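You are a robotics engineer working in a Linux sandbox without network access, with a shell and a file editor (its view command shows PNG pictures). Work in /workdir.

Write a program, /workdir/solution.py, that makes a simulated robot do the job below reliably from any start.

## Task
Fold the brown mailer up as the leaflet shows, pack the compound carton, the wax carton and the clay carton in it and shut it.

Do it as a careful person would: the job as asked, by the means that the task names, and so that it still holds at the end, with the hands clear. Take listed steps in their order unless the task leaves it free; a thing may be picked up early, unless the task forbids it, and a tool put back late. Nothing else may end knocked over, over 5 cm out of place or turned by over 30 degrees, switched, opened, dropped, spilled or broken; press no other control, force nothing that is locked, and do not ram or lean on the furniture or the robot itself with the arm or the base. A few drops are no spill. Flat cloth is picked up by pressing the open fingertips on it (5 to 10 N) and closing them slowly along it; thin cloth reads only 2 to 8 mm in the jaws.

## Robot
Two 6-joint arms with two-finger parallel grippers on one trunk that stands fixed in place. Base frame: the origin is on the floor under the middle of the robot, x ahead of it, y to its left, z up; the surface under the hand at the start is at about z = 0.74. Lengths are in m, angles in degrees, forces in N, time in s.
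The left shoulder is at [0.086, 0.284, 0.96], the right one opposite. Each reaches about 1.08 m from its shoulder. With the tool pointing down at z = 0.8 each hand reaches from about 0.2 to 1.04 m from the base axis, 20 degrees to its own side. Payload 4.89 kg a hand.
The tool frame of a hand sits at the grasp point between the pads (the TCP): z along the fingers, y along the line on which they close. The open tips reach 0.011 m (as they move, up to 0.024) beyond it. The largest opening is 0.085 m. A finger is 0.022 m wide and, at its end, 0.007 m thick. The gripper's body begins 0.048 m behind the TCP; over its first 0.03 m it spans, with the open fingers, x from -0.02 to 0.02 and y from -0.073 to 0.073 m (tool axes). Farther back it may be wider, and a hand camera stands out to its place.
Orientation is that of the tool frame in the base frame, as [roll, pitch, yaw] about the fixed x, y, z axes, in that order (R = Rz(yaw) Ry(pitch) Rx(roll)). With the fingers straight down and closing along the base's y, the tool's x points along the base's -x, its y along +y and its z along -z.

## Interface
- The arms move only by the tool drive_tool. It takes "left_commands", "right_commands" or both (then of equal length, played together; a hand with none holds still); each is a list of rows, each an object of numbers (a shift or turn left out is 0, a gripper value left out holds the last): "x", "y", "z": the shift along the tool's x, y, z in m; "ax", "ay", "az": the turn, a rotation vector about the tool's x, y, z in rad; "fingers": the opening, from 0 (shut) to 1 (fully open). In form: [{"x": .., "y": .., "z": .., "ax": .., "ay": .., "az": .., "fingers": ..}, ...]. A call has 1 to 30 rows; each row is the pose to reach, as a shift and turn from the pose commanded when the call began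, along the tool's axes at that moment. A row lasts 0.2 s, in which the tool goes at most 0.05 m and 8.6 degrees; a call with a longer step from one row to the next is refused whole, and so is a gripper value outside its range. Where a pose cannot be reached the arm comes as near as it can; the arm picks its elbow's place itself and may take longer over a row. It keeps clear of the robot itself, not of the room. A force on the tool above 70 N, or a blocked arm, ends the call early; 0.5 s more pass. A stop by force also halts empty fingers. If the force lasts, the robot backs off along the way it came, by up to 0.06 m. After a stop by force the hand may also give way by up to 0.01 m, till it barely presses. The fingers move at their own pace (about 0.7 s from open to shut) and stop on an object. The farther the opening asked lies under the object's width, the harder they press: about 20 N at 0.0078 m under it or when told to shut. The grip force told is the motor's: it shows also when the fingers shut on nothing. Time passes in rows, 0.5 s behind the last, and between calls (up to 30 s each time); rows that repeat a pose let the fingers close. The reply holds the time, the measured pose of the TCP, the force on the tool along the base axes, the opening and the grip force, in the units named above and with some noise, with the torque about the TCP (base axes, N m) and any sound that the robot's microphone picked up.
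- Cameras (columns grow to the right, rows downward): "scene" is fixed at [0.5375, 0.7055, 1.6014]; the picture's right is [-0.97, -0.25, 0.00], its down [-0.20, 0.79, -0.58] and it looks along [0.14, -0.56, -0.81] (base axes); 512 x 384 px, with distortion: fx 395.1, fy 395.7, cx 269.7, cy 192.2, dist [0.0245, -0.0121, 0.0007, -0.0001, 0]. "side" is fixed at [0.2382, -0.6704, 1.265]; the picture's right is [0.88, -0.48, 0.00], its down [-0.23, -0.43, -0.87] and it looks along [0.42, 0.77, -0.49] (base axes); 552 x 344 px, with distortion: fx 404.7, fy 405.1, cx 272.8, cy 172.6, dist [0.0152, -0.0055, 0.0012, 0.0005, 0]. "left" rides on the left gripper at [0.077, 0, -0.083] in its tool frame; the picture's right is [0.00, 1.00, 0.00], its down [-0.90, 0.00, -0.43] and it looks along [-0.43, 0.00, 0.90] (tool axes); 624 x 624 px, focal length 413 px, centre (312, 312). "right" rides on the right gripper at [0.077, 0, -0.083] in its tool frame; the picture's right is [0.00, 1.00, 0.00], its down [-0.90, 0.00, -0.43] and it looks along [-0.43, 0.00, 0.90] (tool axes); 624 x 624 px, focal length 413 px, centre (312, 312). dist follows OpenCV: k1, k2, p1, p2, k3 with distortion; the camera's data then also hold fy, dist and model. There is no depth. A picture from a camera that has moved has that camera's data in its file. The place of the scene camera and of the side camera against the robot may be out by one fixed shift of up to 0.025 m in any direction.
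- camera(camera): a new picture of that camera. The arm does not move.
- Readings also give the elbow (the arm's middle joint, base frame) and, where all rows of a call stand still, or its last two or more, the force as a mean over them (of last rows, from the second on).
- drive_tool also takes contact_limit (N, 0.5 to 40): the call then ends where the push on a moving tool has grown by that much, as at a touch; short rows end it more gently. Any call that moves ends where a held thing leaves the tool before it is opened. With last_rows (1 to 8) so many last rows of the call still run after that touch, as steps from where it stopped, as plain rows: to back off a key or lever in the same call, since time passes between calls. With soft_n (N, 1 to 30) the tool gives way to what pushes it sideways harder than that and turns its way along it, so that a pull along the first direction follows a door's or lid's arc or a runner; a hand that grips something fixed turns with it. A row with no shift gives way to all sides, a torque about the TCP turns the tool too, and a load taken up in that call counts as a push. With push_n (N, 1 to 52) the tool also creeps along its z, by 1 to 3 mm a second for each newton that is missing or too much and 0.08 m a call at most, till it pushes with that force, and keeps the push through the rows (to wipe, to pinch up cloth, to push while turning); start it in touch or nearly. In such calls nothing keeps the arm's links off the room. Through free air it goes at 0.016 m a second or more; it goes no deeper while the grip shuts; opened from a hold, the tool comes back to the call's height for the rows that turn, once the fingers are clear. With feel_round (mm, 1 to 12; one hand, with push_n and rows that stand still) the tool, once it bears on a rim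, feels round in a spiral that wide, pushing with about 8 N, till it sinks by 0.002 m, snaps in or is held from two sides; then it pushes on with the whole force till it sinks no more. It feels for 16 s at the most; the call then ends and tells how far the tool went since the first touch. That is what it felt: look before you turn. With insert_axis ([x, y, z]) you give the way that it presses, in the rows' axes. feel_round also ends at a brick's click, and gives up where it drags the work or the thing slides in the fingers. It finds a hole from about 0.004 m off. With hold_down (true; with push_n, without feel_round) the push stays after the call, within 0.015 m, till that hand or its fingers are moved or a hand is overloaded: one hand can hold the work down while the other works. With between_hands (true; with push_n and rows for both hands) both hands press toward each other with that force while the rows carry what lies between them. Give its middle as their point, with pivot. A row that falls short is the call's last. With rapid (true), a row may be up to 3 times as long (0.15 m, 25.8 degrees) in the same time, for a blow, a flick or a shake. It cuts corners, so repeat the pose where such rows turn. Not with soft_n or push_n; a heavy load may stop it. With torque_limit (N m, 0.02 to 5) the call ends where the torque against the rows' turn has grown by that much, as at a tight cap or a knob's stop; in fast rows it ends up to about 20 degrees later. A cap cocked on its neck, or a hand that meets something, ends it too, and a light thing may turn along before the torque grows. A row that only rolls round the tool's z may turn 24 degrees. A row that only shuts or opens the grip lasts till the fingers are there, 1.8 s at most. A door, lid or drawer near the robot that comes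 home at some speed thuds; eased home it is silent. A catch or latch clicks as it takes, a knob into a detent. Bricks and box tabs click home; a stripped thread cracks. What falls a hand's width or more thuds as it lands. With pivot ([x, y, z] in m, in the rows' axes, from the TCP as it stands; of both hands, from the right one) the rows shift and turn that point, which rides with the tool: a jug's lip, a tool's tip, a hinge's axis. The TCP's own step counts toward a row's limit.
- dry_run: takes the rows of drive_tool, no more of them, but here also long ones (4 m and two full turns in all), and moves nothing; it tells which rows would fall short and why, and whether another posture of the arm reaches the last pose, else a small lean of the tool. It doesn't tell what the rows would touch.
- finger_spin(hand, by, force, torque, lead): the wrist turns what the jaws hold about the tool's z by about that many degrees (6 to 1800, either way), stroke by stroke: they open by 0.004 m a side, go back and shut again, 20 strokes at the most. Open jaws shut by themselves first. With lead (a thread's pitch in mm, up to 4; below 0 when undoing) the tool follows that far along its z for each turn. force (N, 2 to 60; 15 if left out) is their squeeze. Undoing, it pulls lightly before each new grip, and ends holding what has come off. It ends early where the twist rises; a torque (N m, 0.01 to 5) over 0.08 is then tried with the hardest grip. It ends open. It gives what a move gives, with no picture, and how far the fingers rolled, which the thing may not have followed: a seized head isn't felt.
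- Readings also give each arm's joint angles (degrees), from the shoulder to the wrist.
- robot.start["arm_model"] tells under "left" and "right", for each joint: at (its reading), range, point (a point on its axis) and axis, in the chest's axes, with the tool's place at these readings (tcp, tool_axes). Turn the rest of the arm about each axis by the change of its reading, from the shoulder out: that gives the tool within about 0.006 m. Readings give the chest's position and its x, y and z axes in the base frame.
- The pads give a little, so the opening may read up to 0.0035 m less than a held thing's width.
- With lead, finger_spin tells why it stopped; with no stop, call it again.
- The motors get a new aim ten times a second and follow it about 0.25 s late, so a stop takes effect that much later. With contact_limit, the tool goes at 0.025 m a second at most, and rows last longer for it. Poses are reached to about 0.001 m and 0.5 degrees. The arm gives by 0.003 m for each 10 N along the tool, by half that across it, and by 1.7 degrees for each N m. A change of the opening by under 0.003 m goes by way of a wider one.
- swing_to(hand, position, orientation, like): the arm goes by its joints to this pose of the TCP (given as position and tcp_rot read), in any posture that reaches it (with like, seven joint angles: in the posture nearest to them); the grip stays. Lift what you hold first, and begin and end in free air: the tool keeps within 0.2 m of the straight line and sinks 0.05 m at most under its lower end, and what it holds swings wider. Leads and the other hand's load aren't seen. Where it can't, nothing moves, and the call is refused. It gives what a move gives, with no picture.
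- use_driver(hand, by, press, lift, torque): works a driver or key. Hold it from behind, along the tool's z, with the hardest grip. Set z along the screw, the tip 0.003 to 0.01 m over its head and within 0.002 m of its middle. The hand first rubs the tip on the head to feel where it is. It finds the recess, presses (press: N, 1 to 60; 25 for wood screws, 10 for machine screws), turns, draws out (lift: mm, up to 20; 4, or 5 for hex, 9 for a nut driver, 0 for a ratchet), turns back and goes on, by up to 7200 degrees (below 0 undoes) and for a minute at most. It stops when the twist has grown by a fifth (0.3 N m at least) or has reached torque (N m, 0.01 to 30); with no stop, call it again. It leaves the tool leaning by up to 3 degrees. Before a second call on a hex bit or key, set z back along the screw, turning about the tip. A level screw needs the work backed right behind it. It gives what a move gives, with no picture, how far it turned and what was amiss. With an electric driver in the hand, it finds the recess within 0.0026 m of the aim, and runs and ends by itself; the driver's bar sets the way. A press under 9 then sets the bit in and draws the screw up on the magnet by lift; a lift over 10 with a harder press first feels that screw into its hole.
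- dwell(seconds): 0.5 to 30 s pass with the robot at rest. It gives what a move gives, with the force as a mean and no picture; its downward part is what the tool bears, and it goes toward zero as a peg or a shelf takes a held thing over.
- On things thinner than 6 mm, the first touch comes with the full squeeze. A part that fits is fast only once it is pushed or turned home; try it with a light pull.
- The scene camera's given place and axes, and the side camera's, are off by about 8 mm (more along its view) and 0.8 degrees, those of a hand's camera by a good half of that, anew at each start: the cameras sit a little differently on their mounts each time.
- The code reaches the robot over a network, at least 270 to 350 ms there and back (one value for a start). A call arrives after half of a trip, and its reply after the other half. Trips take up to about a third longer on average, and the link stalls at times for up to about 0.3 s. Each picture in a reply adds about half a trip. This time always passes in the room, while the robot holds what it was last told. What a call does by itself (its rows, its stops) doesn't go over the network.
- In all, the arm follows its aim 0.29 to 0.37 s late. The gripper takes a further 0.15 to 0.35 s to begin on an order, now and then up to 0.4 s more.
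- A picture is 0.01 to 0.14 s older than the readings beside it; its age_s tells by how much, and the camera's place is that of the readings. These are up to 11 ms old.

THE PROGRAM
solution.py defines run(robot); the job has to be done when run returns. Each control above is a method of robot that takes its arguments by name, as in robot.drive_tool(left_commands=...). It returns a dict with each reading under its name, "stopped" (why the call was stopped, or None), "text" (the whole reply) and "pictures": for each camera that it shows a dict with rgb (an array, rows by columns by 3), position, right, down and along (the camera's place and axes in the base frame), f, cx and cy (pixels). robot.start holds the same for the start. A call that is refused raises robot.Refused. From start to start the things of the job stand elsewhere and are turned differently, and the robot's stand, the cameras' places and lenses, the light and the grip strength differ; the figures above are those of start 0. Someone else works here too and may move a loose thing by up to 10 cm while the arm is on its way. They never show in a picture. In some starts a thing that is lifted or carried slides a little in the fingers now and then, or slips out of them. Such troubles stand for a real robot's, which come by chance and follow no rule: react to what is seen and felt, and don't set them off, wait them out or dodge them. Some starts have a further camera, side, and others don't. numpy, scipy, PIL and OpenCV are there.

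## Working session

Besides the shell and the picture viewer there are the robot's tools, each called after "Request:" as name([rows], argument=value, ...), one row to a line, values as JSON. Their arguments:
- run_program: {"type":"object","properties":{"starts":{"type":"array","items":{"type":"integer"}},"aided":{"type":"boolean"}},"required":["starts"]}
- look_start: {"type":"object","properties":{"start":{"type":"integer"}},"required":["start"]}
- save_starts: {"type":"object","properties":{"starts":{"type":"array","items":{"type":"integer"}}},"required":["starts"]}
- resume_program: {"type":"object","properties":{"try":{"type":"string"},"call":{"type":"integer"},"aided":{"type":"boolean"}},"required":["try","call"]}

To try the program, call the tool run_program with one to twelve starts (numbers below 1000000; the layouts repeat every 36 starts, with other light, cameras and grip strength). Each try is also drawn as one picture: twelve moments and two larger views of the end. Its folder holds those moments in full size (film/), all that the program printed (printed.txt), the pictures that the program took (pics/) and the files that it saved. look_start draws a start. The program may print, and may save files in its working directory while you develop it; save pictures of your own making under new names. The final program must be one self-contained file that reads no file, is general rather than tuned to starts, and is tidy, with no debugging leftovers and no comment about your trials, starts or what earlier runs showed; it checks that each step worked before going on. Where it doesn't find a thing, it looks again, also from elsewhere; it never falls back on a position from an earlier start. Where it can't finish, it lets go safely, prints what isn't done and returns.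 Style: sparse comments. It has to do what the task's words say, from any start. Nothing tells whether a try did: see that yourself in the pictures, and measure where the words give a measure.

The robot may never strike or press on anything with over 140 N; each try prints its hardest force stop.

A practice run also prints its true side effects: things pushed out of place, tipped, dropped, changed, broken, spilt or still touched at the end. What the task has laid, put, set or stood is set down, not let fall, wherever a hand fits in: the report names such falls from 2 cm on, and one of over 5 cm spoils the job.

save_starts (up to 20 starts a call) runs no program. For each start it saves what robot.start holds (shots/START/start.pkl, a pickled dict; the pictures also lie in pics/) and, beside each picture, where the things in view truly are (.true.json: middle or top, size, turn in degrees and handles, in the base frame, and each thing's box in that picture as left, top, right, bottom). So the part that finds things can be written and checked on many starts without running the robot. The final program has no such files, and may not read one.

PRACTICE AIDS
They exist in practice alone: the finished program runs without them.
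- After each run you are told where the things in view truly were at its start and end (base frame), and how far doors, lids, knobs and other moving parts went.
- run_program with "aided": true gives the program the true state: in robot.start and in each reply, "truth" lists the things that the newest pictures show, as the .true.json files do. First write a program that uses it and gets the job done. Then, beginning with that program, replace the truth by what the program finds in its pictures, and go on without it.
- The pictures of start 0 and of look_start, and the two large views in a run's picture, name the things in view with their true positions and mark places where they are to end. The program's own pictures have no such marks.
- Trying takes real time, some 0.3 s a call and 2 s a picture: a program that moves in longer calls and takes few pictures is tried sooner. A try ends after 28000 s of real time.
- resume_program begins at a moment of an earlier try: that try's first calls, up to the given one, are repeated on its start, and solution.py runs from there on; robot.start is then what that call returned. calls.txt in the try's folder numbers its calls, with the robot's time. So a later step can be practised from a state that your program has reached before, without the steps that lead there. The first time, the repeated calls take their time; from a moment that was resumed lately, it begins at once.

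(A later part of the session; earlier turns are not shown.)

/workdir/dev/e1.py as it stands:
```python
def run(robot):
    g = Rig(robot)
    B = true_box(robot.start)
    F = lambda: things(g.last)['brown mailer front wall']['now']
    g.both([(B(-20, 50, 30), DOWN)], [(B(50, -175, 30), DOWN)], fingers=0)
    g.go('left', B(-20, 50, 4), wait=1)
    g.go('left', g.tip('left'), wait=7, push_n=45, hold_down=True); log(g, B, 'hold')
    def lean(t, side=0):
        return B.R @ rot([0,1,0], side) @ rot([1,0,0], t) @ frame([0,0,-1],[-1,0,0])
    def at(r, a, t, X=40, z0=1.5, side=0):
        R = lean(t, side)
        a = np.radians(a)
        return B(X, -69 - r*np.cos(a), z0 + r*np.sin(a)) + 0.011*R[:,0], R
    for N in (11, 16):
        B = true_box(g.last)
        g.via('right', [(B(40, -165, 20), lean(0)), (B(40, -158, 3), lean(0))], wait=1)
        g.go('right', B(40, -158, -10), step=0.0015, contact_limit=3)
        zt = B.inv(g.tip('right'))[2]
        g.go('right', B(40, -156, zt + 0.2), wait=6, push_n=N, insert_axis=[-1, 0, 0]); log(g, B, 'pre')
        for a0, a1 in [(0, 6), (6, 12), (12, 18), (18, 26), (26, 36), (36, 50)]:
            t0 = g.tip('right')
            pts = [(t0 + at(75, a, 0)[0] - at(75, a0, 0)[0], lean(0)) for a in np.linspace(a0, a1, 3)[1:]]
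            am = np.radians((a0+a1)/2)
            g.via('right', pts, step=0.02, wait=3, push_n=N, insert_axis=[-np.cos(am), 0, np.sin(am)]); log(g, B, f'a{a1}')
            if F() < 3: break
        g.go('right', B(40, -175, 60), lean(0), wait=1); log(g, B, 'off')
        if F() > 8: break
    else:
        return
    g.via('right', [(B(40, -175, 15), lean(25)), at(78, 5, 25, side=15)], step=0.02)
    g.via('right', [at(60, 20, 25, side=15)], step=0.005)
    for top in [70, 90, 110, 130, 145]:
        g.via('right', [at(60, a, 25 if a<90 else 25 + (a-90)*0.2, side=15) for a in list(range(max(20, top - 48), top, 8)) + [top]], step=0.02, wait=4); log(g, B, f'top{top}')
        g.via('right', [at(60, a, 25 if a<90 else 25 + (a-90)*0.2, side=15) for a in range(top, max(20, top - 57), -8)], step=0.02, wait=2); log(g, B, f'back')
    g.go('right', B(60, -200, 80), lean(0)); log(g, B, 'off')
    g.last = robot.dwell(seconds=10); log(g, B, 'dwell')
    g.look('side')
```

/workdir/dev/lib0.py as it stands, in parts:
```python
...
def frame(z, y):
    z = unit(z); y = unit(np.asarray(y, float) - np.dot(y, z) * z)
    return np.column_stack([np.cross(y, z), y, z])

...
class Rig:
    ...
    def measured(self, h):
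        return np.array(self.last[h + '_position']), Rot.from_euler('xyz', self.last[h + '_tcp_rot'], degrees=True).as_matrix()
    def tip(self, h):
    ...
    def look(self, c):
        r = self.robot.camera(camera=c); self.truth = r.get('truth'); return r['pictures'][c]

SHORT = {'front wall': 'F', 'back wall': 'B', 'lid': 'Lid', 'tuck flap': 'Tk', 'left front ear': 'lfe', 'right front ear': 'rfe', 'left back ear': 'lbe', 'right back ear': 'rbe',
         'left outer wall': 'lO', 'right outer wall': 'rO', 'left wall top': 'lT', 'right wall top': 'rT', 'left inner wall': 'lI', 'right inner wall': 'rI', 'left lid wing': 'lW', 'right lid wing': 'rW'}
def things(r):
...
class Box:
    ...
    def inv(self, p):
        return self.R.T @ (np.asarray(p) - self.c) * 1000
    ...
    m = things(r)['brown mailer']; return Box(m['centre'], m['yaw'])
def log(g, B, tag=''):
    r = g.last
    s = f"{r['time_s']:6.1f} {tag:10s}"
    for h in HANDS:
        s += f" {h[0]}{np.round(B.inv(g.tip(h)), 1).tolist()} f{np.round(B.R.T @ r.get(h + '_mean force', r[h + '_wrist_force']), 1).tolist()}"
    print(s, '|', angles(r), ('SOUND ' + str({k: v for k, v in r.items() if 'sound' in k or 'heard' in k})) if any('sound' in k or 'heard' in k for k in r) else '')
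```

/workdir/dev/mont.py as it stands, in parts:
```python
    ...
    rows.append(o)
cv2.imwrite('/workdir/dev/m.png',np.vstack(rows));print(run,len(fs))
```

```bash
cd /workdir
cat > dev/maps.py <<'EOF'
import pickle,numpy as np,cv2,sys
def ortho(p,X,Y,z=0.741):
    P=np.stack([X,Y,X*0+z],-1)-p['position']
    d=P@p['along'];u=p['cx']+p['f']*(P@p['right'])/d;v=p['cy']+p['f']*(P@p['down'])/d
    im=cv2.remap(p['rgb'][...,::-1].copy(),(u-.5).astype('f4'),(v-.5).astype('f4'),cv2.INTER_LINEAR)
    im[d<0]=0
    return im
out=[]
res=0.005
Y,X=np.meshgrid(np.arange(0.85,-0.85,-res),np.arange(1.3,0.25,-res))
for i in range(36):
    s=pickle.load(open(f'shots/{i}/start.pkl','rb'))['pictures']
    a,b,c=[ortho(s[k],X,Y) for k in('left','right','scene')]
    o=c.copy()
    for q in (b,a):
        m=q.max(-1)>50;o[m]=q[m]
    for x in (0.4,0.5,1.0,1.1): cv2.line(o,(0,int((1.3-x)/res)),(o.shape[1],int((1.3-x)/res)),(0,0,255) if x in(0.4,1.0) else (255,0,0))
    cv2.line(o,(170,0),(170,300),(0,255,0))
    cv2.putText(o,str(i),(3,15),0,0.6,(0,255,255),2);out.append(o)
cv2.imwrite('dev/m.png',np.vstack([np.hstack(out[r*6:r*6+6]) for r in range(6)]))
EOF
python3 dev/maps.py; python3 -c "import mujoco" ; python3 -c "import matplotlib"; python3 -c "import numba"; which gcc g++
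```

```text
Traceback (most recent call last):
  File "<string>", line 1, in <module>
    import matplotlib
ModuleNotFoundError: No module named 'matplotlib'
Traceback (most recent call last):
  File "<string>", line 1, in <module>
    import numba
ModuleNotFoundError: No module named 'numba'
which: no gcc in (/usr/local/sbin:/usr/local/bin:/usr/sbin:/usr/bin:/sbin:/bin)
which: no g++ in (/usr/local/sbin:/usr/local/bin:/usr/sbin:/usr/bin:/sbin:/bin)
```

View /workdir/dev/m.png

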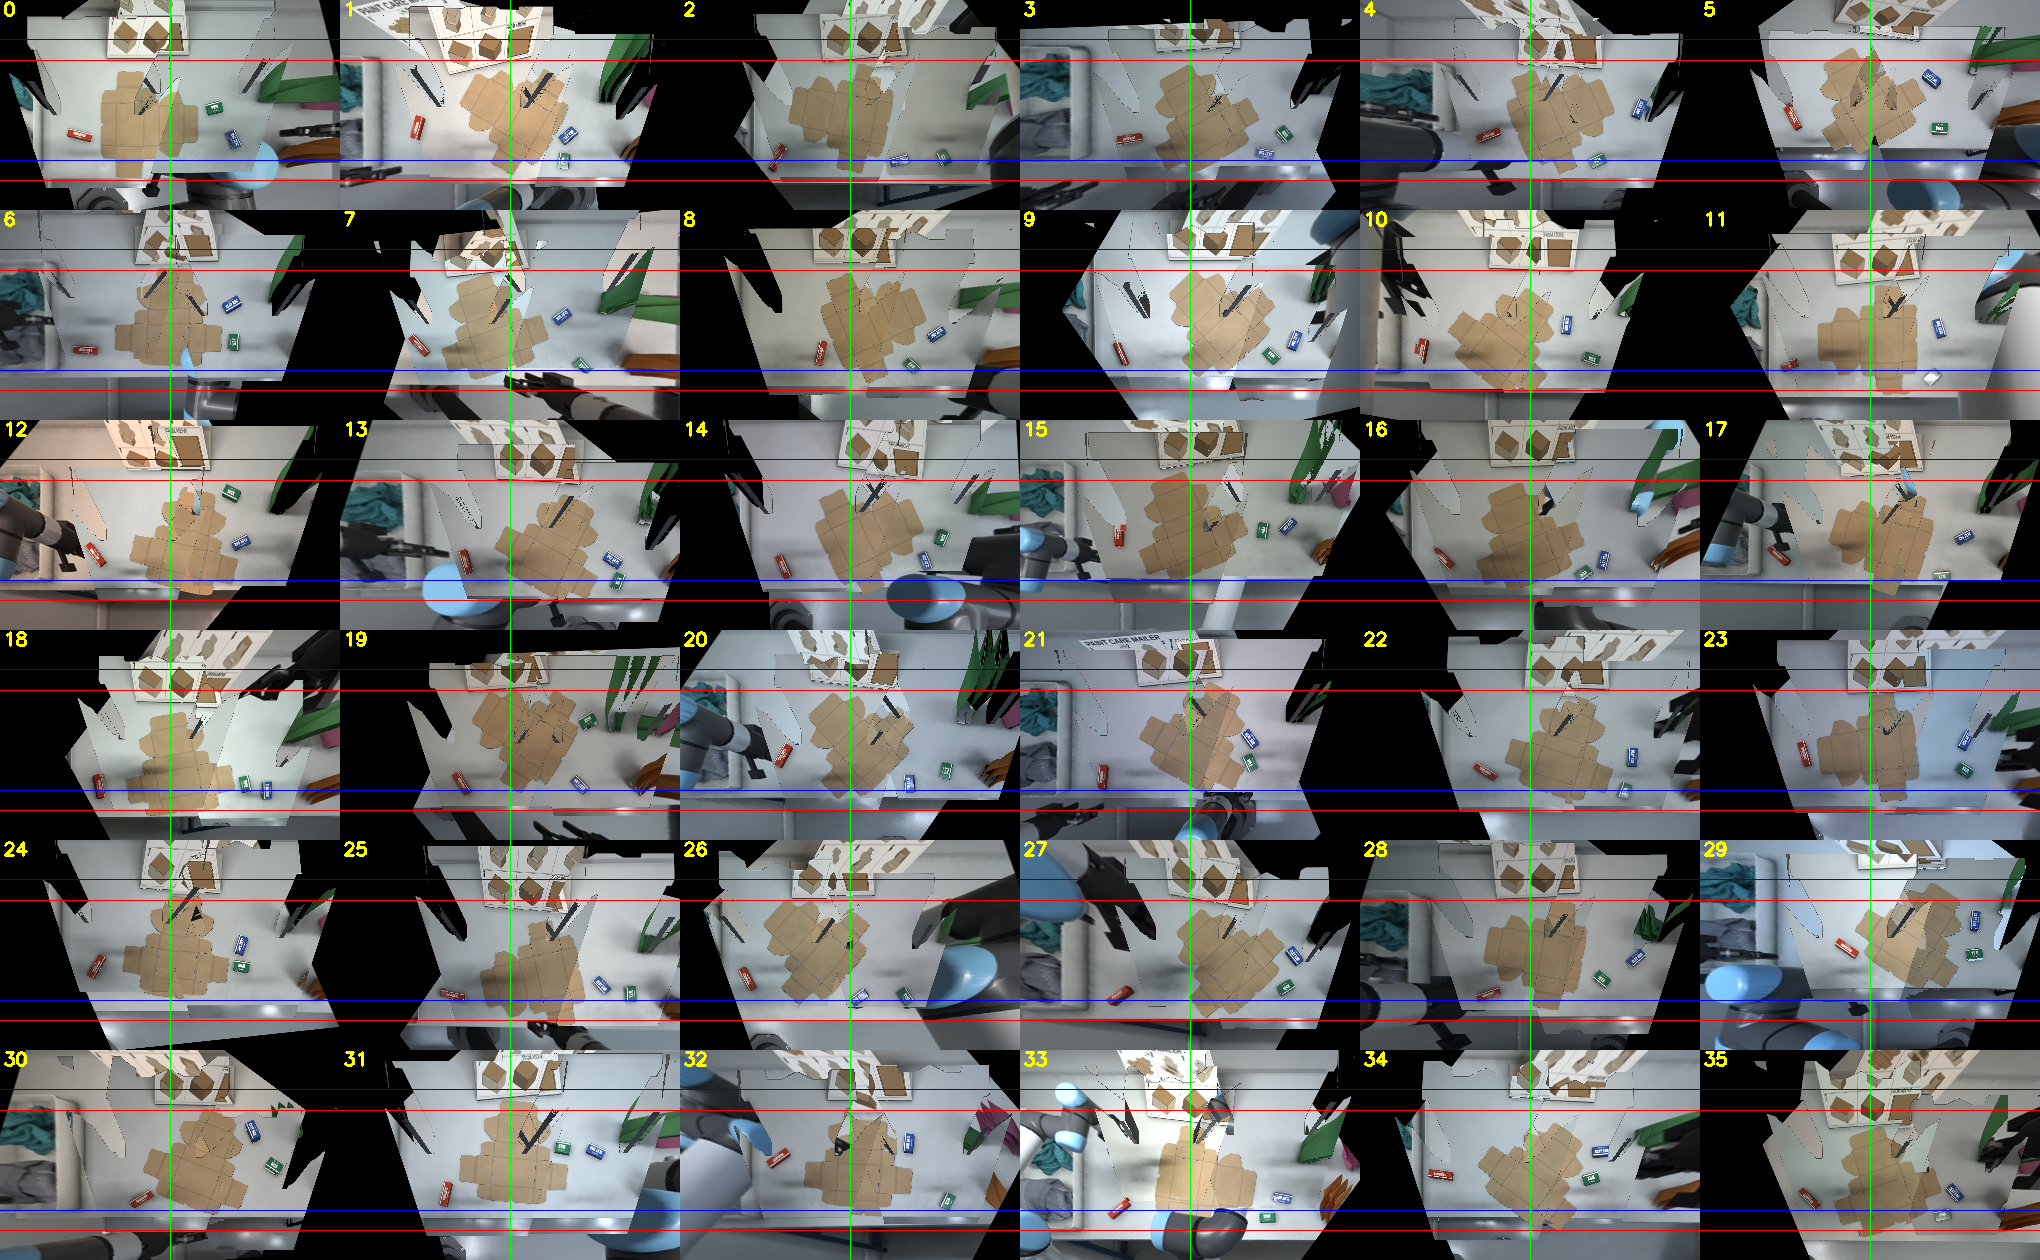

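```bash
cd /workdir; python3 -c "
import mujoco; print(mujoco.__version__)"
python3 - <<'EOF'
import cv2,json,numpy as np
# closed and open gripper outline, seen by the hand cameras
a=cv2.imread('/workdir/runs/004_start6/pics/002_left.png')
a=np.clip(a.astype(float)*2.2,0,255).astype('u1')
b=cv2.imread('/workdir/runs/004_start6/pics/003_side.png')
b=np.clip(b.astype(float)*2.0,0,255).astype('u1')
c=cv2.imread('/workdir/shots/4/pics/000_scene.png');c=np.clip(c.astype(float)*2.0,0,255).astype('u1')
cv2.imwrite('/workdir/dev/m.png',np.hstack([cv2.resize(a[260:460,210:410],(700,700),interpolation=cv2.INTER_CUBIC),cv2.resize(b[0:175,170:370],(800,700),interpolation=cv2.INTER_CUBIC),cv2.resize(c[0:250,70:250],(504,700),interpolation=cv2.INTER_CUBIC)]))
EOF
```

```text
3.10.0
```

View /workdir/dev/m.png

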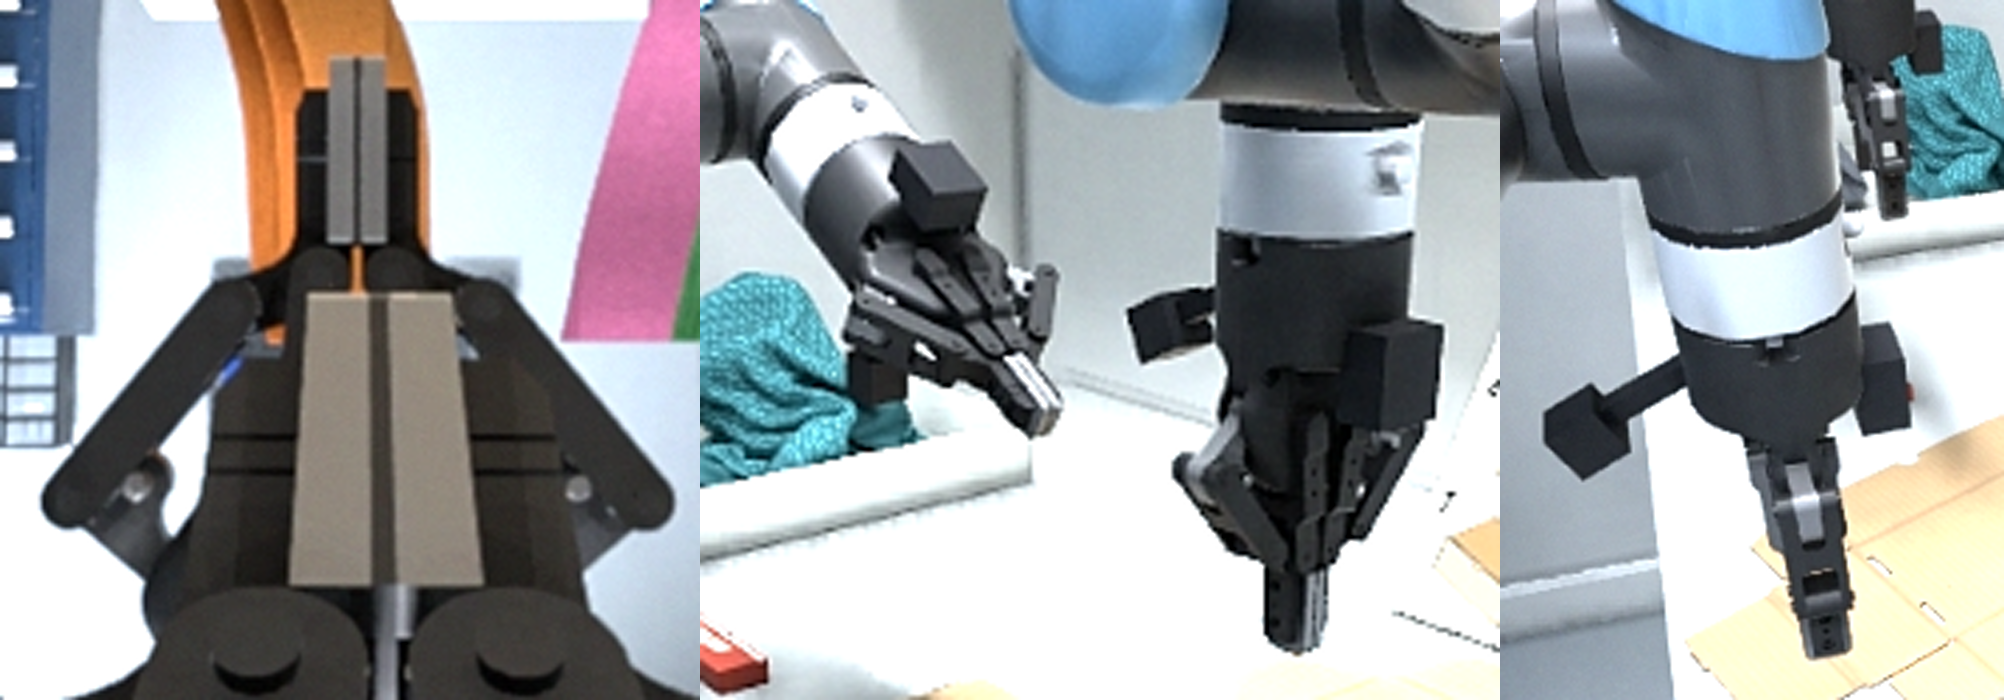

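```bash
cd /workdir
cat > dev/sim.py <<'EOF'
"""Rough home-made stand-in for the cell, for rehearsing motions."""
import sys, pickle, json, time, os
import numpy as np, cv2, mujoco
from scipy.spatial.transform import Rotation as Rot
HANDS = ('left', 'right')
T = 1.5
def mir(p): return [(-x, y) for x, y in p][::-1]
def rect(x0, x1, y0, y1): return [(x0, y0), (x1, y0), (x1, y1), (x0, y1)]
EAR = [(105, 72.5), (166, 72.5), (168.5, 75), (168.5, 127), (144, 140), (105, 142)]
WING = [(97, 146), (108, 148), (120, 154), (135, 168), (150, 186), (162, 204), (162, 249), (97, 271)]
P = {'base': (None, None, None, rect(-108, 108, -69, 69), 0),
     'front wall': ('base', (0, -69), (-1, 0), rect(-105, 105, -144, -69), 210),
     'back wall': ('base', (0, 69), (1, 0), rect(-105, 105, 69, 144), 210),
     'lid': ('back wall', (0, 144), (1, 0), rect(-97, 97, 144, 278.5), 194),
     'tuck flap': ('lid', (0, 278.5), (1, 0), [(-92, 278.5), (92, 278.5), (92, 326), (86, 340), (72, 346.5), (-72, 346.5), (-86, 340), (-92, 326)], 184)}
for s, n in ((1, 'right'), (-1, 'left')):
    f = (lambda p: p) if s > 0 else mir
    P[n + ' back ear'] = ('back wall', (105 * s, 107), (0, -s), f(EAR), 70)
    P[n + ' front ear'] = ('front wall', (105 * s, -107), (0, -s), f([(x, -y) for x, y in EAR][::-1]), 70)
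    P[n + ' lid wing'] = ('lid', (97 * s, 209), (0, -s), f(WING), 125)
    P[n + ' outer wall'] = ('base', (108.2 * s, 0), (0, -s), f(rect(108.2, 183.2, -70.5, 70.5)), 138)
    P[n + ' wall top'] = (n + ' outer wall', (183.2 * s, 0), (0, -s), f(rect(183.2, 190.1, -66, 66)), 132)
    P[n + ' inner wall'] = (n + ' wall top', (190.1 * s, 0), (0, -s), f([(190.1, -66), (263.3, -63.5), (263.3, 63.5), (190.1, 66)]), 132)
MU_PAD, MU_CARD = float(os.environ.get('MU_PAD', 0.8)), float(os.environ.get('MU_CARD', 0.45))
TOPLIM = float(os.environ.get('TOPLIM', 100))
def card_xml(c, yaw):
    assets, ex = '', ''
    def body(n):
        nonlocal assets, ex
        par, piv, ax, poly, w = P[n]
        v = ' '.join(f'{x/1000} {y/1000} {z/1000}' for x, y in poly for z in (-T, T))
        assets += f'<mesh name="{n}" vertex="{v}"/>'
        if par is None:
            s = f'<body name="base" pos="{c[0]} {c[1]} 0.7415" euler="0 0 {yaw}"><freejoint/>'
        else:
            hi = TOPLIM if 'wall top' in n or 'inner' in n else 176
            s = f'<body name="{n}"><joint name="{n}" pos="{piv[0]/1000} {piv[1]/1000} 0" axis="{ax[0]} {ax[1]} 0" damping="{w*1.5e-5}" armature="2e-5" range="-150 {hi}"/>'
        if len(poly) == 4 and 'inner' not in n:
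            a = np.array(poly) / 1000; m = a.mean(0); h = (a.max(0) - a.min(0)) / 2
            s += f'<geom class="card" name="{n}" type="box" pos="{m[0]} {m[1]} 0" size="{h[0]} {h[1]} {T/1000}"/>'
        else: s += f'<geom class="card" name="{n}" type="mesh" mesh="{n}"/>'
        return s + ''.join(body(k) for k in P if P[k][0] == n) + '</body>'
    b = body('base')
    for n in ('left', 'right'):
        ex += f'<exclude body1="{n} outer wall" body2="{n} inner wall"/>' * 0
    return assets, b, ex
def hand_xml(h):
    s = f'<body name="{h}" gravcomp="1"><freejoint name="{h}"/><inertial pos="0 0 0" mass="1" diaginertia=".01 .01 .01"/>'
    s += '<geom class="hand" type="cylinder" pos="0 0 -.125" size=".038 .04"/><geom class="hand" type="box" pos="0 0 -.07" size=".02 .033 .022"/>'
    s += '<geom class="hand" type="cylinder" pos="0 0 -.22" size=".04 .06"/>'
    s += '<geom class="hand" type="box" pos=".084 0 -.097" euler="0 -25 0" size=".015 .015 .015"/><geom class="hand" type="box" pos=".055 0 -.11" size=".02 .006 .005"/><geom class="hand" type="box" pos="-.05 0 -.088" size=".015 .015 .022"/>'
    eq = ''
    for k, a in (('a', 0), ('b', 180)):
        n = h + k
        s += f'''<body name="{n}0" pos="0 0 -.1392" euler="0 0 {a}" gravcomp="1">
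<body name="{n}d" pos="0 .0306 .0549" gravcomp="1"><joint name="{n}d" class="f"/><geom class="hand" type="box" pos="0 .0345 .02" euler="-7 0 0" size=".012 .006 .029"/><geom class="hand" type="box" pos="0 .016 -.002" size=".01 .018 .006"/></body>
<body name="{n}s" pos="0 .0132 .0609" gravcomp="1"><joint name="{n}s" class="f" range="-1 48"/><geom class="hand" type="box" pos="0 .0185 .022" euler="-40 0 0" size=".0175 .005 .032"/>
<body name="{n}f" pos="0 .037 .044" gravcomp="1"><joint name="{n}f" class="f"/><geom class="hand" type="box" pos="0 .009 -.002" euler="-20 0 0" size=".0125 .014 .006"/>
<geom class="hand" type="box" pos="0 .003 .022" size=".011 .0035 .016"/><geom class="pad" name="{n}p" type="box" pos="0 -.0039 .02577" size=".011 .0037 .01875"/></body></body></body>'''
        eq += f'<joint joint1="{n}d" joint2="{n}s" solref=".004 1" solimp=".99 .999 .001"/><joint joint1="{n}f" joint2="{n}s" polycoef="0 -1 0 0 0" solref=".004 1" solimp=".99 .999 .001"/>'
    eq += f'<joint joint1="{h}as" joint2="{h}bs" solref=".004 1" solimp=".99 .999 .001"/>'
    s += '</body>'
    for k, (r, l) in enumerate(((.045, .05), (.045, .065), (.042, .196))):
        s += f'<body name="{h}L{k}" mocap="true" pos="0 0 3"><geom class="hand" type="capsule" size="{r} {l}" rgba=".5 .6 .8 1"/></body>'
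    return s, eq

class Arm:
    def __init__(s, m):
        s.at = np.radians(m['at']); s.pt = np.array(m['point']) + [0, 0, .96]; s.ax = np.array(m['axis']); s.rng = np.radians(m['range'])
        s.tcp = np.array(m['tcp']) + [0, 0, .96]; s.R = Rot.from_matrix(np.array(m['tool_axes']).T).as_matrix(); s.q = s.at.copy()
    def fk(s, q):
        R = np.eye(3); t = np.zeros(3); pts, axs = [], []
        for i in range(7):
            pts.append(R @ s.pt[i] + t); axs.append(R @ s.ax[i])
            Q = cv2.Rodrigues(s.ax[i] * (q[i] - s.at[i]))[0]
            t = t + R @ (s.pt[i] - Q @ s.pt[i]); R = R @ Q
        return R @ s.tcp + t, R @ s.R, np.array(pts), np.array(axs)
    def ik(s, p, R, it=12):
        q = s.q.copy()
        for _ in range(it):
            t, Q, pts, axs = s.fk(q)
            e = np.r_[p - t, cv2.Rodrigues(R @ Q.T)[0].ravel()]
            if np.abs(e).max() < 2e-4: break
            J = np.vstack([np.cross(axs, t - pts).T, axs.T])
            d = np.linalg.solve(J.T @ J + 1e-4 * np.eye(7), J.T @ e)
            q = np.clip(q + d * min(1, .3 / np.abs(d).max()), s.rng[:, 0], s.rng[:, 1])
        s.q = q; s.pts = pts
        return np.linalg.norm(e[:3]) + .1 * np.linalg.norm(e[3:])

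def segdist(a, b, c, d):
    u = np.linspace(0, 1, 9)[:, None]
    return np.linalg.norm((a + (b - a) * u)[:, None] - (c + (d - c) * u)[None], axis=2).min()
class Refused(Exception): pass
ENV = ([0, 11, 17, 25, 36, 51, 68, 90, 130, 180], np.array([0, .23, .29, .3, .27, .245, .22, .195, .185, .185]) / 210)
def rest_of(m): return np.maximum(0, .6 * (m - 14))
class Sim:
    Refused = Refused
    def __init__(s, start, pose=None, edge=None):
        S = pickle.load(open(f'/workdir/shots/{start}/start.pkl', 'rb'))
        TT = {t['name']: t for t in json.load(open(f'/workdir/shots/{start}/pics/000_scene.true.json'))['things']}
        m = TT['brown mailer']; c, yaw = (m['centre'], m['yaw']) if pose is None else (pose[:2], pose[2])
        assets, card, ex = card_xml(c, yaw)
        hs = [hand_xml(h) for h in HANDS]
        s.cartons = [n for n in TT if 'carton' in n]
        cart = ''.join(f'<body name="{n}" pos="{t["centre"][0]} {t["centre"][1]} {.74+t["size"][2]/2}" euler="0 0 {t["yaw"]}"><freejoint/><geom type="box" size="{t["size"][0]/2} {t["size"][1]/2} {t["size"][2]/2}" mass=".06" contype="4" conaffinity="7" friction=".45" rgba="{dict(co=".8 .1 .1",wa=".1 .5 .2",cl=".1 .2 .8")[n[:2]]} 1"/></body>' for n, t in TT.items() if 'carton' in n)
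        edge = edge or 0.42
        xml = f'''<mujoco><option timestep=".002" cone="elliptic" impratio="10" integrator="implicitfast"/>
<default><geom solref=".005 1" solimp=".95 .99 .001"/>
<default class="card"><geom density="160" contype="1" conaffinity="7" friction="{MU_CARD}" rgba=".75 .6 .4 1"/></default>
<default class="hand"><geom contype="2" conaffinity="5" friction=".5" density="500" rgba=".25 .25 .25 1"/><default class="pad"><geom friction="{MU_PAD}" priority="1" rgba=".5 .5 .5 1"/></default></default>
<default class="f"><joint axis="1 0 0" armature=".002" damping=".1"/></default></default>
<asset>{assets}</asset><worldbody><geom name="table" type="box" pos="{edge+.4} 0 .69" size=".4 1 .05" contype="4" conaffinity="7" friction=".4" rgba=".8 .82 .82 1"/>
{card}{hs[0][0]}{hs[1][0]}{cart}</worldbody><equality>{hs[0][1]}{hs[1][1]}
<joint name="rightO" joint1="right inner wall" polycoef="1.5708 0 0 0 0" active="false"/><joint name="rightT" joint1="right wall top" polycoef="1.5708 0 0 0 0" active="false"/><joint name="rightI" joint1="right outer wall" polycoef="1.5708 0 0 0 0" active="false"/>
<joint name="leftO" joint1="left inner wall" polycoef="1.5708 0 0 0 0" active="false"/><joint name="leftT" joint1="left wall top" polycoef="1.5708 0 0 0 0" active="false"/><joint name="leftI" joint1="left outer wall" polycoef="1.5708 0 0 0 0" active="false"/></equality>
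<contact>{ex}</contact><actuator>''' + ''.join(f'<position name="{h}" joint="{h}as" kp="25" kv="1" forcerange="-2.3 2.3"/>' for h in HANDS) + '</actuator></mujoco>'
        s.m = m = mujoco.MjModel.from_xml_string(xml); s.d = d = mujoco.MjData(m)
        s.names = [n for n in P if n != 'base']
        s.jid = np.array([m.joint(n).id for n in s.names]); s.qa = m.jnt_qposadr[s.jid]; s.w = np.array([P[n][4] for n in s.names], float)
        s.mx = np.full(len(s.names), 5.)
        s.arm = {h: Arm(S['arm_model'][h]) for h in HANDS}; s.S = S
        s.cmd, s.fing, s.fcur, s.hold, s.F, s.bid = {}, {}, {}, {}, {}, {}
        for h in HANDS:
            p = np.array(S[h + '_position']); R = Rot.from_euler('xyz', S[h + '_tcp_rot'], degrees=True)
            d.joint(h).qpos[:] = np.r_[p, R.as_quat(scalar_first=True)]
            s.cmd[h] = (p, R.as_matrix()); s.fing[h] = s.fcur[h] = 1.; s.hold[h] = None; s.F[h] = np.zeros(3); s.bid[h] = m.body(h).id
            a = m.joint(h).dofadr[0]; m.dof_damping[a:a + 3] = 110; m.dof_damping[a + 3:a + 6] = 1.2
        s.frames = []; s.sound = []; s.warned = {}; s.ncall = 0; s.fmax = 0; s.rng = np.random.default_rng(start); s.Tq = {}
        mujoco.mj_forward(m, d); s.tick(); s.start = s.reply(None); s.start['arm_model'] = S['arm_model']; s.start['pictures'] = S['pictures']
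    def warn(s, k, msg):
        if s.d.time - s.warned.get(k, -9) > 1.5: print(f'      !! {s.d.time:.1f}', msg)
        s.warned[k] = s.d.time
    def tick(s, arms=True):
        """0.02 s"""
        m, d = s.m, s.d
        th = np.degrees(d.qpos[s.qa]); s.mx = np.maximum(s.mx, th); r = rest_of(s.mx)
        m.jnt_stiffness[s.jid] = np.interp(s.mx, *ENV) * s.w / np.radians(s.mx - r); m.qpos_spring[s.qa] = np.radians(r)
        for i, h in enumerate(HANDS):
            s.fcur[h] += np.clip(s.fing[h] - s.fcur[h], -.03, .03)
            w = s.fcur[h] * .0854 - (.008 if s.fing[h] == 0 else 0)
            d.ctrl[i] = np.arcsin(.037 / .0575) - np.arcsin((w / 2 - .0056) / .0575)
        for k in range(5):
            for h in HANDS:
                b = s.bid[h]; p, R = s.cmd[h]
                F = 3000 * (p - d.xpos[b]); tq = 34 * cv2.Rodrigues(R @ d.xmat[b].reshape(3, 3).T)[0].ravel()
                d.xfrc_applied[b, :3] = F; d.xfrc_applied[b, 3:] = tq
            mujoco.mj_step(m, d, 2)
        Fs = {h: np.zeros(3) for h in HANDS}; f6 = np.zeros(6)
        root = m.body_rootid[m.geom_bodyid]; g = d.contact.geom
        if d.ncon:
            for h in HANDS:
                for i in np.nonzero((root[g] == s.bid[h]).any(1))[0]:
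                    mujoco.mj_contactForce(m, d, i, f6); f = d.contact.frame[i].reshape(3, 3).T @ f6[:3]
                    k = int(root[g[i, 1]] == s.bid[h]); Fs[h] += f if k else -f
                    if m.geom_bodyid[g[i, k]] == s.bid[h] and f6[0] > .3: s.warn(h + 'body', f'{h} hand body geom {g[i,k]-m.body_geomadr[s.bid[h]]} touches {m.geom(g[i,1-k]).name} {f6[0]:.1f}N')
                    elif m.geom(g[i, 1 - k]).name == 'table' and not m.geom(g[i, k]).name and f6[0] > .3: s.warn(h + 'tab', f'{h} knuckle on table')
            for i in np.nonzero((m.body_mocapid[m.geom_bodyid[g]] >= 0).any(1))[0]:
                s.warn('link', 'arm link touches ' + ' '.join(m.body(m.geom_bodyid[x]).name for x in g[i]))
        for h in HANDS:
            s.F[h] = .5 * s.F[h] + .5 * Fs[h]; s.fmax = max(s.fmax, np.linalg.norm(s.F[h]))
            if s.hold[h]:
                n, ax = s.hold[h]; s.cmd[h] = (s.cmd[h][0] + ax * np.clip((n + s.F[h] @ ax) * .001, -.02, .02) * .02, s.cmd[h][1])
        for n, sg in (('right', 1), ('left', -1)):
            if not d.eq_active[m.equality(n + 'O').id]:
                tip = s.local(n + ' inner wall', (263.3 * sg, 0))
                if abs(tip[0] * sg - 101.3) < 2.5 and tip[2] < 4.5:
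                    for k in 'OTI': d.eq_active[m.equality(n + k).id] = 1
                    s.sound.append('click')
        if arms and round(d.time / .02) % 5 == 0: s.place_arms()
    def local(s, n, xy):
        d = s.d; b = d.body(n); p = b.xpos + b.xmat.reshape(3, 3) @ np.r_[xy, 0] / 1000; B = d.body('base')
        return B.xmat.reshape(3, 3).T @ (p - B.xpos) * 1000
    def place_arms(s):
        segs = {}
        for h in HANDS:
            A = s.arm[h]; e = A.ik(*s.cmd[h]); p = A.pts
            if e > .003: s.warn(h + 'reach', f'{h} out of reach {e:.3f} q={np.degrees(A.q).round()}')
            elif abs(np.sin(A.q[5])) < .25: s.warn(h + 'sing', f'{h} near wrist singularity q={np.degrees(A.q).round()}')
            pc, Rc = s.cmd[h]; w = pc - .242 * Rc[:, 2]
            L = [(w, p[5]), (p[5], p[4]), (p[4], p[3])]
            segs[h] = [(a, b, .05) for a, b in L] + [(w, pc - .09 * Rc[:, 2], .04), (pc + Rc @ [0, .055, -.065], pc + Rc @ [0, -.055, -.065], .018), (pc + Rc @ [.085, 0, -.095], pc + Rc @ [-.05, 0, -.09], .022), (pc + .015 * Rc[:, 2], pc - .06 * Rc[:, 2], .018)]
            for k, (a, b) in enumerate(L):
                i = s.m.body(f'{h}L{k}').mocapid[0]; s.d.mocap_pos[i] = (a + b) / 2
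                q = np.zeros(4); mujoco.mju_quatZ2Vec(q, b - a); s.d.mocap_quat[i] = q
        dm, i, j = min((segdist(a, b, c, e) - r - t, i, j) for i, (a, b, r) in enumerate(segs['left']) for j, (c, e, t) in enumerate(segs['right']))
        if dm < .02: s.warn('arms', f'arms within {dm*1000:.0f} mm (parts {i},{j})')
    def pose(s, h):
        b = s.d.body(h); return b.xpos.copy(), b.xmat.reshape(3, 3).copy()
    def truth(s):
        out = []; d = s.d
        for n in ['base'] + s.cartons:
            b = d.body(n); R = b.xmat.reshape(3, 3)
            out.append(dict(name='brown mailer' if n == 'base' else n, centre=b.xpos.round(3).tolist(), yaw=float(np.round(np.degrees(np.arctan2(R[1, 0], R[0, 0])), 0)), tilt=int(np.degrees(np.arccos(min(1, R[2, 2]))))))
        return out + [dict(name='brown mailer ' + n, now=float(np.degrees(d.qpos[a]))) for n, a in zip(s.names, s.qa)]
    def reply(s, stopped, mean=None):
        r = dict(stopped=stopped, text='', time_s=round(s.d.time, 1), truth=s.truth(), pictures={})
        for h in HANDS:
            p, R = s.pose(h)
            r[h + '_position'] = p.round(4).tolist(); r[h + '_tcp_rot'] = Rot.from_matrix(R).as_euler('xyz', degrees=True).round(1).tolist()
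            r[h + '_wrist_force'] = (s.F[h] + s.rng.normal(0, .2, 3)).round(1).tolist()
            if mean: r[h + '_mean force'] = s.F[h].round(2).tolist()
            r[h + '_finger_gap'] = max(0, float(2 * (.0056 + .0575 * np.sin(np.arcsin(.037 / .0575) - s.d.joint(h + 'as').qpos[0]))))
            r[h + '_joint angles'] = np.degrees(s.arm[h].q).round(1).tolist()
        if s.sound: r['sound'] = r['text'] = ', '.join(s.sound); s.sound = []
        return r
    def idle(s, t):
        for _ in range(int(t / .02)): s.tick()
    def dwell(s, seconds):
        s.idle(min(seconds, 2)); return s.reply(None, True)
    def drive_tool(s, left_commands=None, right_commands=None, contact_limit=None, push_n=None, insert_axis=None, hold_down=False, last_rows=None):
        s.ncall += 1
        C = {h: c for h, c in zip(HANDS, (left_commands, right_commands)) if c}
        n = len(next(iter(C.values()))); assert n <= 30 and all(len(c) == n for c in C.values())
        rows = {h: np.array([[0.] * 6] + [[r.get(k, 0) for k in ('x', 'y', 'z', 'ax', 'ay', 'az')] for r in c]) for h, c in C.items()}
        for h, a in rows.items():
            q = Rot.from_rotvec(a[:, 3:]); dq = (q[:-1].inv() * q[1:]).as_rotvec(degrees=True)
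            roll = np.linalg.norm(dq[:, :2], axis=1) < .01
            if np.linalg.norm(np.diff(a[:, :3], axis=0), axis=1).max() > .05 or (np.linalg.norm(dq, axis=1) > np.where(roll, 24, 8.6)).any(): raise Refused('row too long')
            if np.abs(a).max() > 1e-5: s.hold[h] = None
        base = {h: s.cmd[h] for h in C}; F0 = {h: s.F[h].copy() for h in HANDS}; off = {h: np.zeros(3) for h in C}; stopped = None
        for k in range(n):
            dur = .2
            if contact_limit: dur = max(dur, max(np.linalg.norm(a[k + 1, :3] - a[k, :3]) for a in rows.values()) / .025)
            for h in C:
                f = C[h][k].get('fingers')
                if f is not None:
                    if f != s.fing[h] and np.abs(rows[h][k + 1] - rows[h][k]).max() < 1e-6: dur = max(dur, .3 + .7 * abs(f - s.fcur[h]))
                    s.fing[h] = f
            N = int(round(dur / .02))
            for j in range(1, N + 1):
                for h, a in rows.items():
                    p0, R0 = base[h]; v = a[k] + (a[k + 1] - a[k]) * j / N
                    Ra, Rb = cv2.Rodrigues(a[k, 3:])[0], cv2.Rodrigues(a[k + 1, 3:])[0]
                    R = R0 @ Ra @ cv2.Rodrigues(cv2.Rodrigues(Ra.T @ Rb)[0] * j / N)[0]
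                    if push_n:
                        ax = R0 @ np.array(insert_axis, float) / np.linalg.norm(insert_axis) if insert_axis is not None else R[:, 2]
                        e = push_n + s.F[h] @ ax
                        off[h] += ax * .02 * (max(.016, e * .001) if np.linalg.norm(s.F[h]) < .1 else np.clip(e * .002, -.03, .03))
                        if hold_down: hd = (push_n, ax)
                    s.cmd[h] = (p0 + R0 @ v[:3] + off[h], R)
                s.tick()
                for h in C:
                    if contact_limit and np.linalg.norm(s.F[h] - F0[h]) > contact_limit: stopped = 'the force on the tool changed by as much as was asked'
                    if np.linalg.norm(s.F[h]) > 70: stopped = 'force over 70 N'
                if stopped: break
            if stopped: break
        if stopped:
            for h in HANDS:
                if not s.hold[h]: s.cmd[h] = s.pose(h)
        if hold_down:
            for h in C: s.hold[h] = hd
        s.idle(.3)
        return s.reply(stopped, not stopped and n > 1 and all(np.abs(a[-1] - a[-2]).max() < 1e-9 for a in rows.values()))
    def camera(s, camera):
        return dict(pictures={camera: None}, truth=s.truth(), stopped=None)
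    def snap(s, tag='', eye=(-.35, -.45, .38), f=620, at=(0, 0, .06)):
        s.frames.append(s.render(tag, eye, f, at))
    def render(s, tag, eye, f, at, W=480, H=380):
        m, d = s.m, s.d; c = d.body('base').xpos + at; e = c + eye
        z = -np.array(eye) / np.linalg.norm(eye); x = np.cross(z, [0, 0, 1]); x /= np.linalg.norm(x); y = np.cross(z, x); Rc = np.array([x, y, z])
        im = np.full((H, W, 3), 205, np.uint8); zb = np.zeros((H, W)); from scipy.spatial import ConvexHull
        if not hasattr(s, 'hulls'):
            s.hulls = {}
            for i in range(1, m.ngeom):
                t, z3 = m.geom_type[i], m.geom_size[i]; an = np.arange(10) * np.pi / 5
                if t == 7: k = m.geom_dataid[i]; v = m.mesh_vert[m.mesh_vertadr[k]:][:m.mesh_vertnum[k]]
                elif t == 6: v = np.array([[a, b, c_] for a in (-1, 1) for b in (-1, 1) for c_ in (-1, 1)]) * z3
                else: v = np.array([[z3[0] * np.cos(a), z3[0] * np.sin(a), u * (z3[1] + (t == 3) * .03)] for a in an for u in (-1, 1)])
                hl = ConvexHull(v); s.hulls[i] = (v, hl.simplices, hl.equations[:, :3])
        ids = np.zeros((H, W), int)
        for i, (v, tri, nr) in s.hulls.items():
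            if m.body_mocapid[m.geom_bodyid[i]] >= 0 and m.geom_size[i][1] > .1: continue
            R = d.geom_xmat[i].reshape(3, 3); q = (v @ R.T + d.geom_xpos[i] - e) @ Rc.T
            if q[:, 2].min() < .05: continue
            uv = q[:, :2] / q[:, 2:] * f + (W / 2, H / 2); nw = nr @ R.T; nc = nw @ Rc.T
            for t, n, n2 in zip(tri, nc, nw):
                k = n @ q[t[0]]
                if k >= -1e-9: continue
                x0, y0 = np.clip(np.floor(uv[t].min(0)).astype(int), 0, (W, H)); x1, y1 = np.clip(np.ceil(uv[t].max(0)).astype(int) + 1, 0, (W, H))
                if x1 <= x0 or y1 <= y0: continue
                mk = np.zeros((y1 - y0, x1 - x0), np.uint8); cv2.fillConvexPoly(mk, ((uv[t] - (x0, y0)) * 16).astype(np.int32), 1, 8, 4)
                iz = (n[0] * (np.arange(x0, x1)[None] - W / 2) / f + n[1] * (np.arange(y0, y1)[:, None] - H / 2) / f + n[2]) / k
                iz = np.minimum(iz, 1 / q[t, 2].min()); ok = (mk > 0) & (iz > zb[y0:y1, x0:x1])
                zb[y0:y1, x0:x1][ok] = iz[ok]; ids[y0:y1, x0:x1][ok] = i
                im[y0:y1, x0:x1][ok] = m.geom_rgba[i][2::-1] * 255 * (.72 + .28 * n2 @ [-.45, -.2, .87])
        im[1:][ids[1:] != ids[:-1]] //= 2; im[:, 1:][ids[:, 1:] != ids[:, :-1]] //= 2
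        cv2.putText(im, f'{s.d.time:.1f} {tag}', (4, 16), 0, .55, (0, 0, 200), 2)
        return im
    def save(s, fn):
        pickle.dump(({k: getattr(s, k) for k in ('mx', 'cmd', 'fing', 'fcur', 'hold', 'F')}, s.d.qpos.copy(), s.d.eq_active.copy(), s.d.time, {h: s.arm[h].q for h in HANDS}), open(fn, 'wb'))
    def load(s, fn):
        a, s.d.qpos[:], s.d.eq_active[:], s.d.time, q = pickle.load(open(fn, 'rb')); s.__dict__.update(a)
        for h in HANDS: s.arm[h].q = q[h]
        s.tick(False) if mujoco.mj_forward(s.m, s.d) is None else 0
        s.place_arms(); s.start = dict(s.start, **s.reply(None))
    def film(s, fn='/workdir/dev/m.png', cols=4):
        fr = s.frames[-16:]
        if not fr: return
        cols = min(cols, len(fr)); fr = fr + [fr[0] * 0] * (-len(fr) % cols)
        cv2.imwrite(fn, np.vstack([np.hstack(fr[k:k + cols]) for k in range(0, len(fr), cols)]))
if __name__ == '__main__':
    ns = {}; exec(compile(open(sys.argv[1]).read(), sys.argv[1], 'exec'), ns)
    s = Sim(int(sys.argv[2]), eval(os.environ.get('POSE', 'None')), eval(os.environ.get('EDGE', 'None'))); t = time.time()
    if os.environ.get('LOAD'): s.load('/workdir/dev/' + os.environ['LOAD'] + '.state')
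    try: ns['run'](s)
    finally: s.film(); print(f'robot {s.d.time:.0f}s, real {time.time()-t:.0f}s, calls {s.ncall}, fmax {s.fmax:.0f}')
    if os.environ.get('SAVE'): s.save('/workdir/dev/' + os.environ['SAVE'] + '.state')
EOF
python3 - <<'EOF'
s=open('/workdir/dev/lib0.py').read()
s=s.replace("def log(g, B, tag=''):\n","def log(g, B, tag='', snap=False, **kw):\n    if snap and type(g.robot).__name__ == 'Sim': g.robot.snap(tag, **kw)\n")
open('/workdir/dev/lib0.py','w').write(s)
s=open('/workdir/dev/e1.py').read().replace("log(g, B, f'top{top}')","log(g, B, f'top{top}',1)").replace("log(g, B, 'pre')","log(g, B, 'pre',1)")
open('/workdir/dev/e1.py','w').write(s)
EOF
cat dev/lib0.py dev/e1.py > dev/t.py; export OMP_NUM_THREADS=1 OPENBLAS_NUM_THREADS=1; python3 dev/sim.py dev/t.py 6 2>&1 | cut -c1-150
```

```text
   4.7 hold       l[-20.0, 50.0, 2.6] f[-0.1, -0.0, 45.0] r[50.0, -175.0, 30.0] f[0.0, 0.0, 0.0] |  | [0.666, 0.009, 0.741] -92.0 t0 
   8.2 pre        l[-20.0, 50.4, 2.6] f[-0.2, 1.1, 45.0] r[40.2, -154.5, 0.2] f[0.7, -10.6, 0.1] |  | [0.666, 0.009, 0.741] -92.0 t0 
   9.5 a6         l[-20.1, 50.6, 2.6] f[-0.3, 1.9, 45.0] r[40.3, -153.7, 7.7] f[0.9, -10.7, -0.7] | F6 | [0.667, 0.009, 0.741] -92.0 t0 
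  10.8 a12        l[-20.1, 50.9, 2.6] f[-0.4, 2.6, 45.0] r[40.3, -152.3, 15.3] f[1.1, -10.9, -1.1] | F11 | [0.667, 0.009, 0.741] -92.0 t0 
  12.1 a18        l[-20.1, 51.1, 2.6] f[-0.4, 3.2, 45.0] r[40.4, -150.0, 22.9] f[1.1, -11.2, -0.7] | F17 | [0.667, 0.009, 0.741] -92.0 t0 
  13.4 a26        l[-20.1, 51.2, 2.6] f[-0.5, 3.6, 45.0] r[40.3, -145.9, 33.0] f[1.1, -11.2, 0.8] | F25 | [0.668, 0.009, 0.741] -92.0 t0 
  14.7 a36        l[-20.1, 51.3, 2.6] f[-0.5, 3.8, 45.0] r[40.3, -138.7, 44.9] f[0.9, -10.7, 3.1] | F35 | [0.668, 0.009, 0.741] -92.0 t0 
  16.0 a50        l[-20.1, 51.4, 2.6] f[-0.5, 4.2, 46.6] r[40.1, -124.1, 58.1] f[0.2, -2.3, 1.5] | F12 lfe-1 rfe-1 lO1 rO1 | [0.668, 0.009, 0.741] -92
  16.9 off        l[-20.1, 51.1, 2.6] f[-0.5, 3.3, 45.0] r[39.9, -173.2, 58.7] f[0.0, 0.0, 0.0] | F21 | [0.668, 0.009, 0.741] -92.0 t0 
  22.4 top70      l[-20.0, 50.6, 2.6] f[-0.2, 1.8, 45.0] r[38.7, -98.6, 51.6] f[-0.0, -3.0, -1.8] | F70 | [0.668, 0.009, 0.741] -92.0 t0 
  24.5 back       l[-20.0, 50.5, 2.6] f[-0.2, 1.4, 45.0] r[38.7, -132.7, 18.3] f[0.0, -0.0, 0.0] | F33 | [0.668, 0.009, 0.741] -92.0 t0 
  27.2 top90      l[-20.0, 50.4, 2.6] f[-0.1, 1.3, 45.0] r[38.6, -78.2, 55.8] f[-0.2, -3.3, -0.3] | F90 | [0.668, 0.009, 0.741] -91.0 t0 
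  29.5 back       l[-20.0, 50.4, 2.6] f[-0.1, 1.0, 45.0] r[38.6, -126.8, 29.4] f[0.0, 0.0, 0.0] | F45 | [0.668, 0.009, 0.741] -91.0 t0 
  32.2 top110     l[-20.0, 50.3, 2.6] f[-0.0, 1.0, 45.0] r[38.5, -57.2, 52.0] f[-0.1, -3.1, 1.2] | F110 | [0.668, 0.009, 0.741] -91.0 t0 
  34.5 back       l[-20.0, 50.3, 2.6] f[-0.1, 0.9, 45.0] r[38.7, -112.4, 44.4] f[0.0, -0.0, 0.0] | F57 | [0.668, 0.009, 0.741] -91.0 t0 
      !! 36.1 arms within 20 mm (parts 5,4)
  37.2 top130     l[-20.0, 50.3, 2.6] f[-0.0, 0.9, 45.0] r[38.3, -38.5, 41.3] f[-0.1, -2.5, 1.9] | F131 | [0.668, 0.009, 0.741] -91.0 t0 
  39.5 back       l[-20.0, 50.3, 2.6] f[-0.0, 0.8, 45.0] r[38.7, -93.7, 53.5] f[0.1, -0.2, -0.1] | F75 | [0.668, 0.009, 0.741] -91.0 t0 
      !! 40.8 arms within 17 mm (parts 5,4)
  42.2 top145     l[-20.0, 50.3, 2.6] f[-0.0, 1.0, 45.0] r[38.1, -28.6, 30.9] f[-0.1, -5.2, 6.6] | F145 lfe-4 rfe-4 | [0.668, 0.009, 0.741] -91.0 t0 
  44.5 back       l[-20.0, 50.3, 2.6] f[-0.1, 0.9, 45.0] r[38.8, -78.3, 55.8] f[0.1, -0.5, -0.1] | F89 | [0.668, 0.009, 0.741] -91.0 t0 
  45.6 off        l[-20.0, 50.3, 2.6] f[0.3, 0.7, 44.7] r[59.9, -198.2, 78.7] f[-0.1, -0.0, -0.4] | F78 | [0.668, 0.009, 0.741] -91.0 t0 
  47.6 dwell      l[-20.0, 50.2, 2.6] f[-0.0, 0.6, 45.0] r[59.9, -198.2, 78.7] f[0.0, 0.0, 0.0] | F78 | [0.668, 0.009, 0.741] -91.0 t0 
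robot 48s, real 5s, calls 26, fmax 47
```

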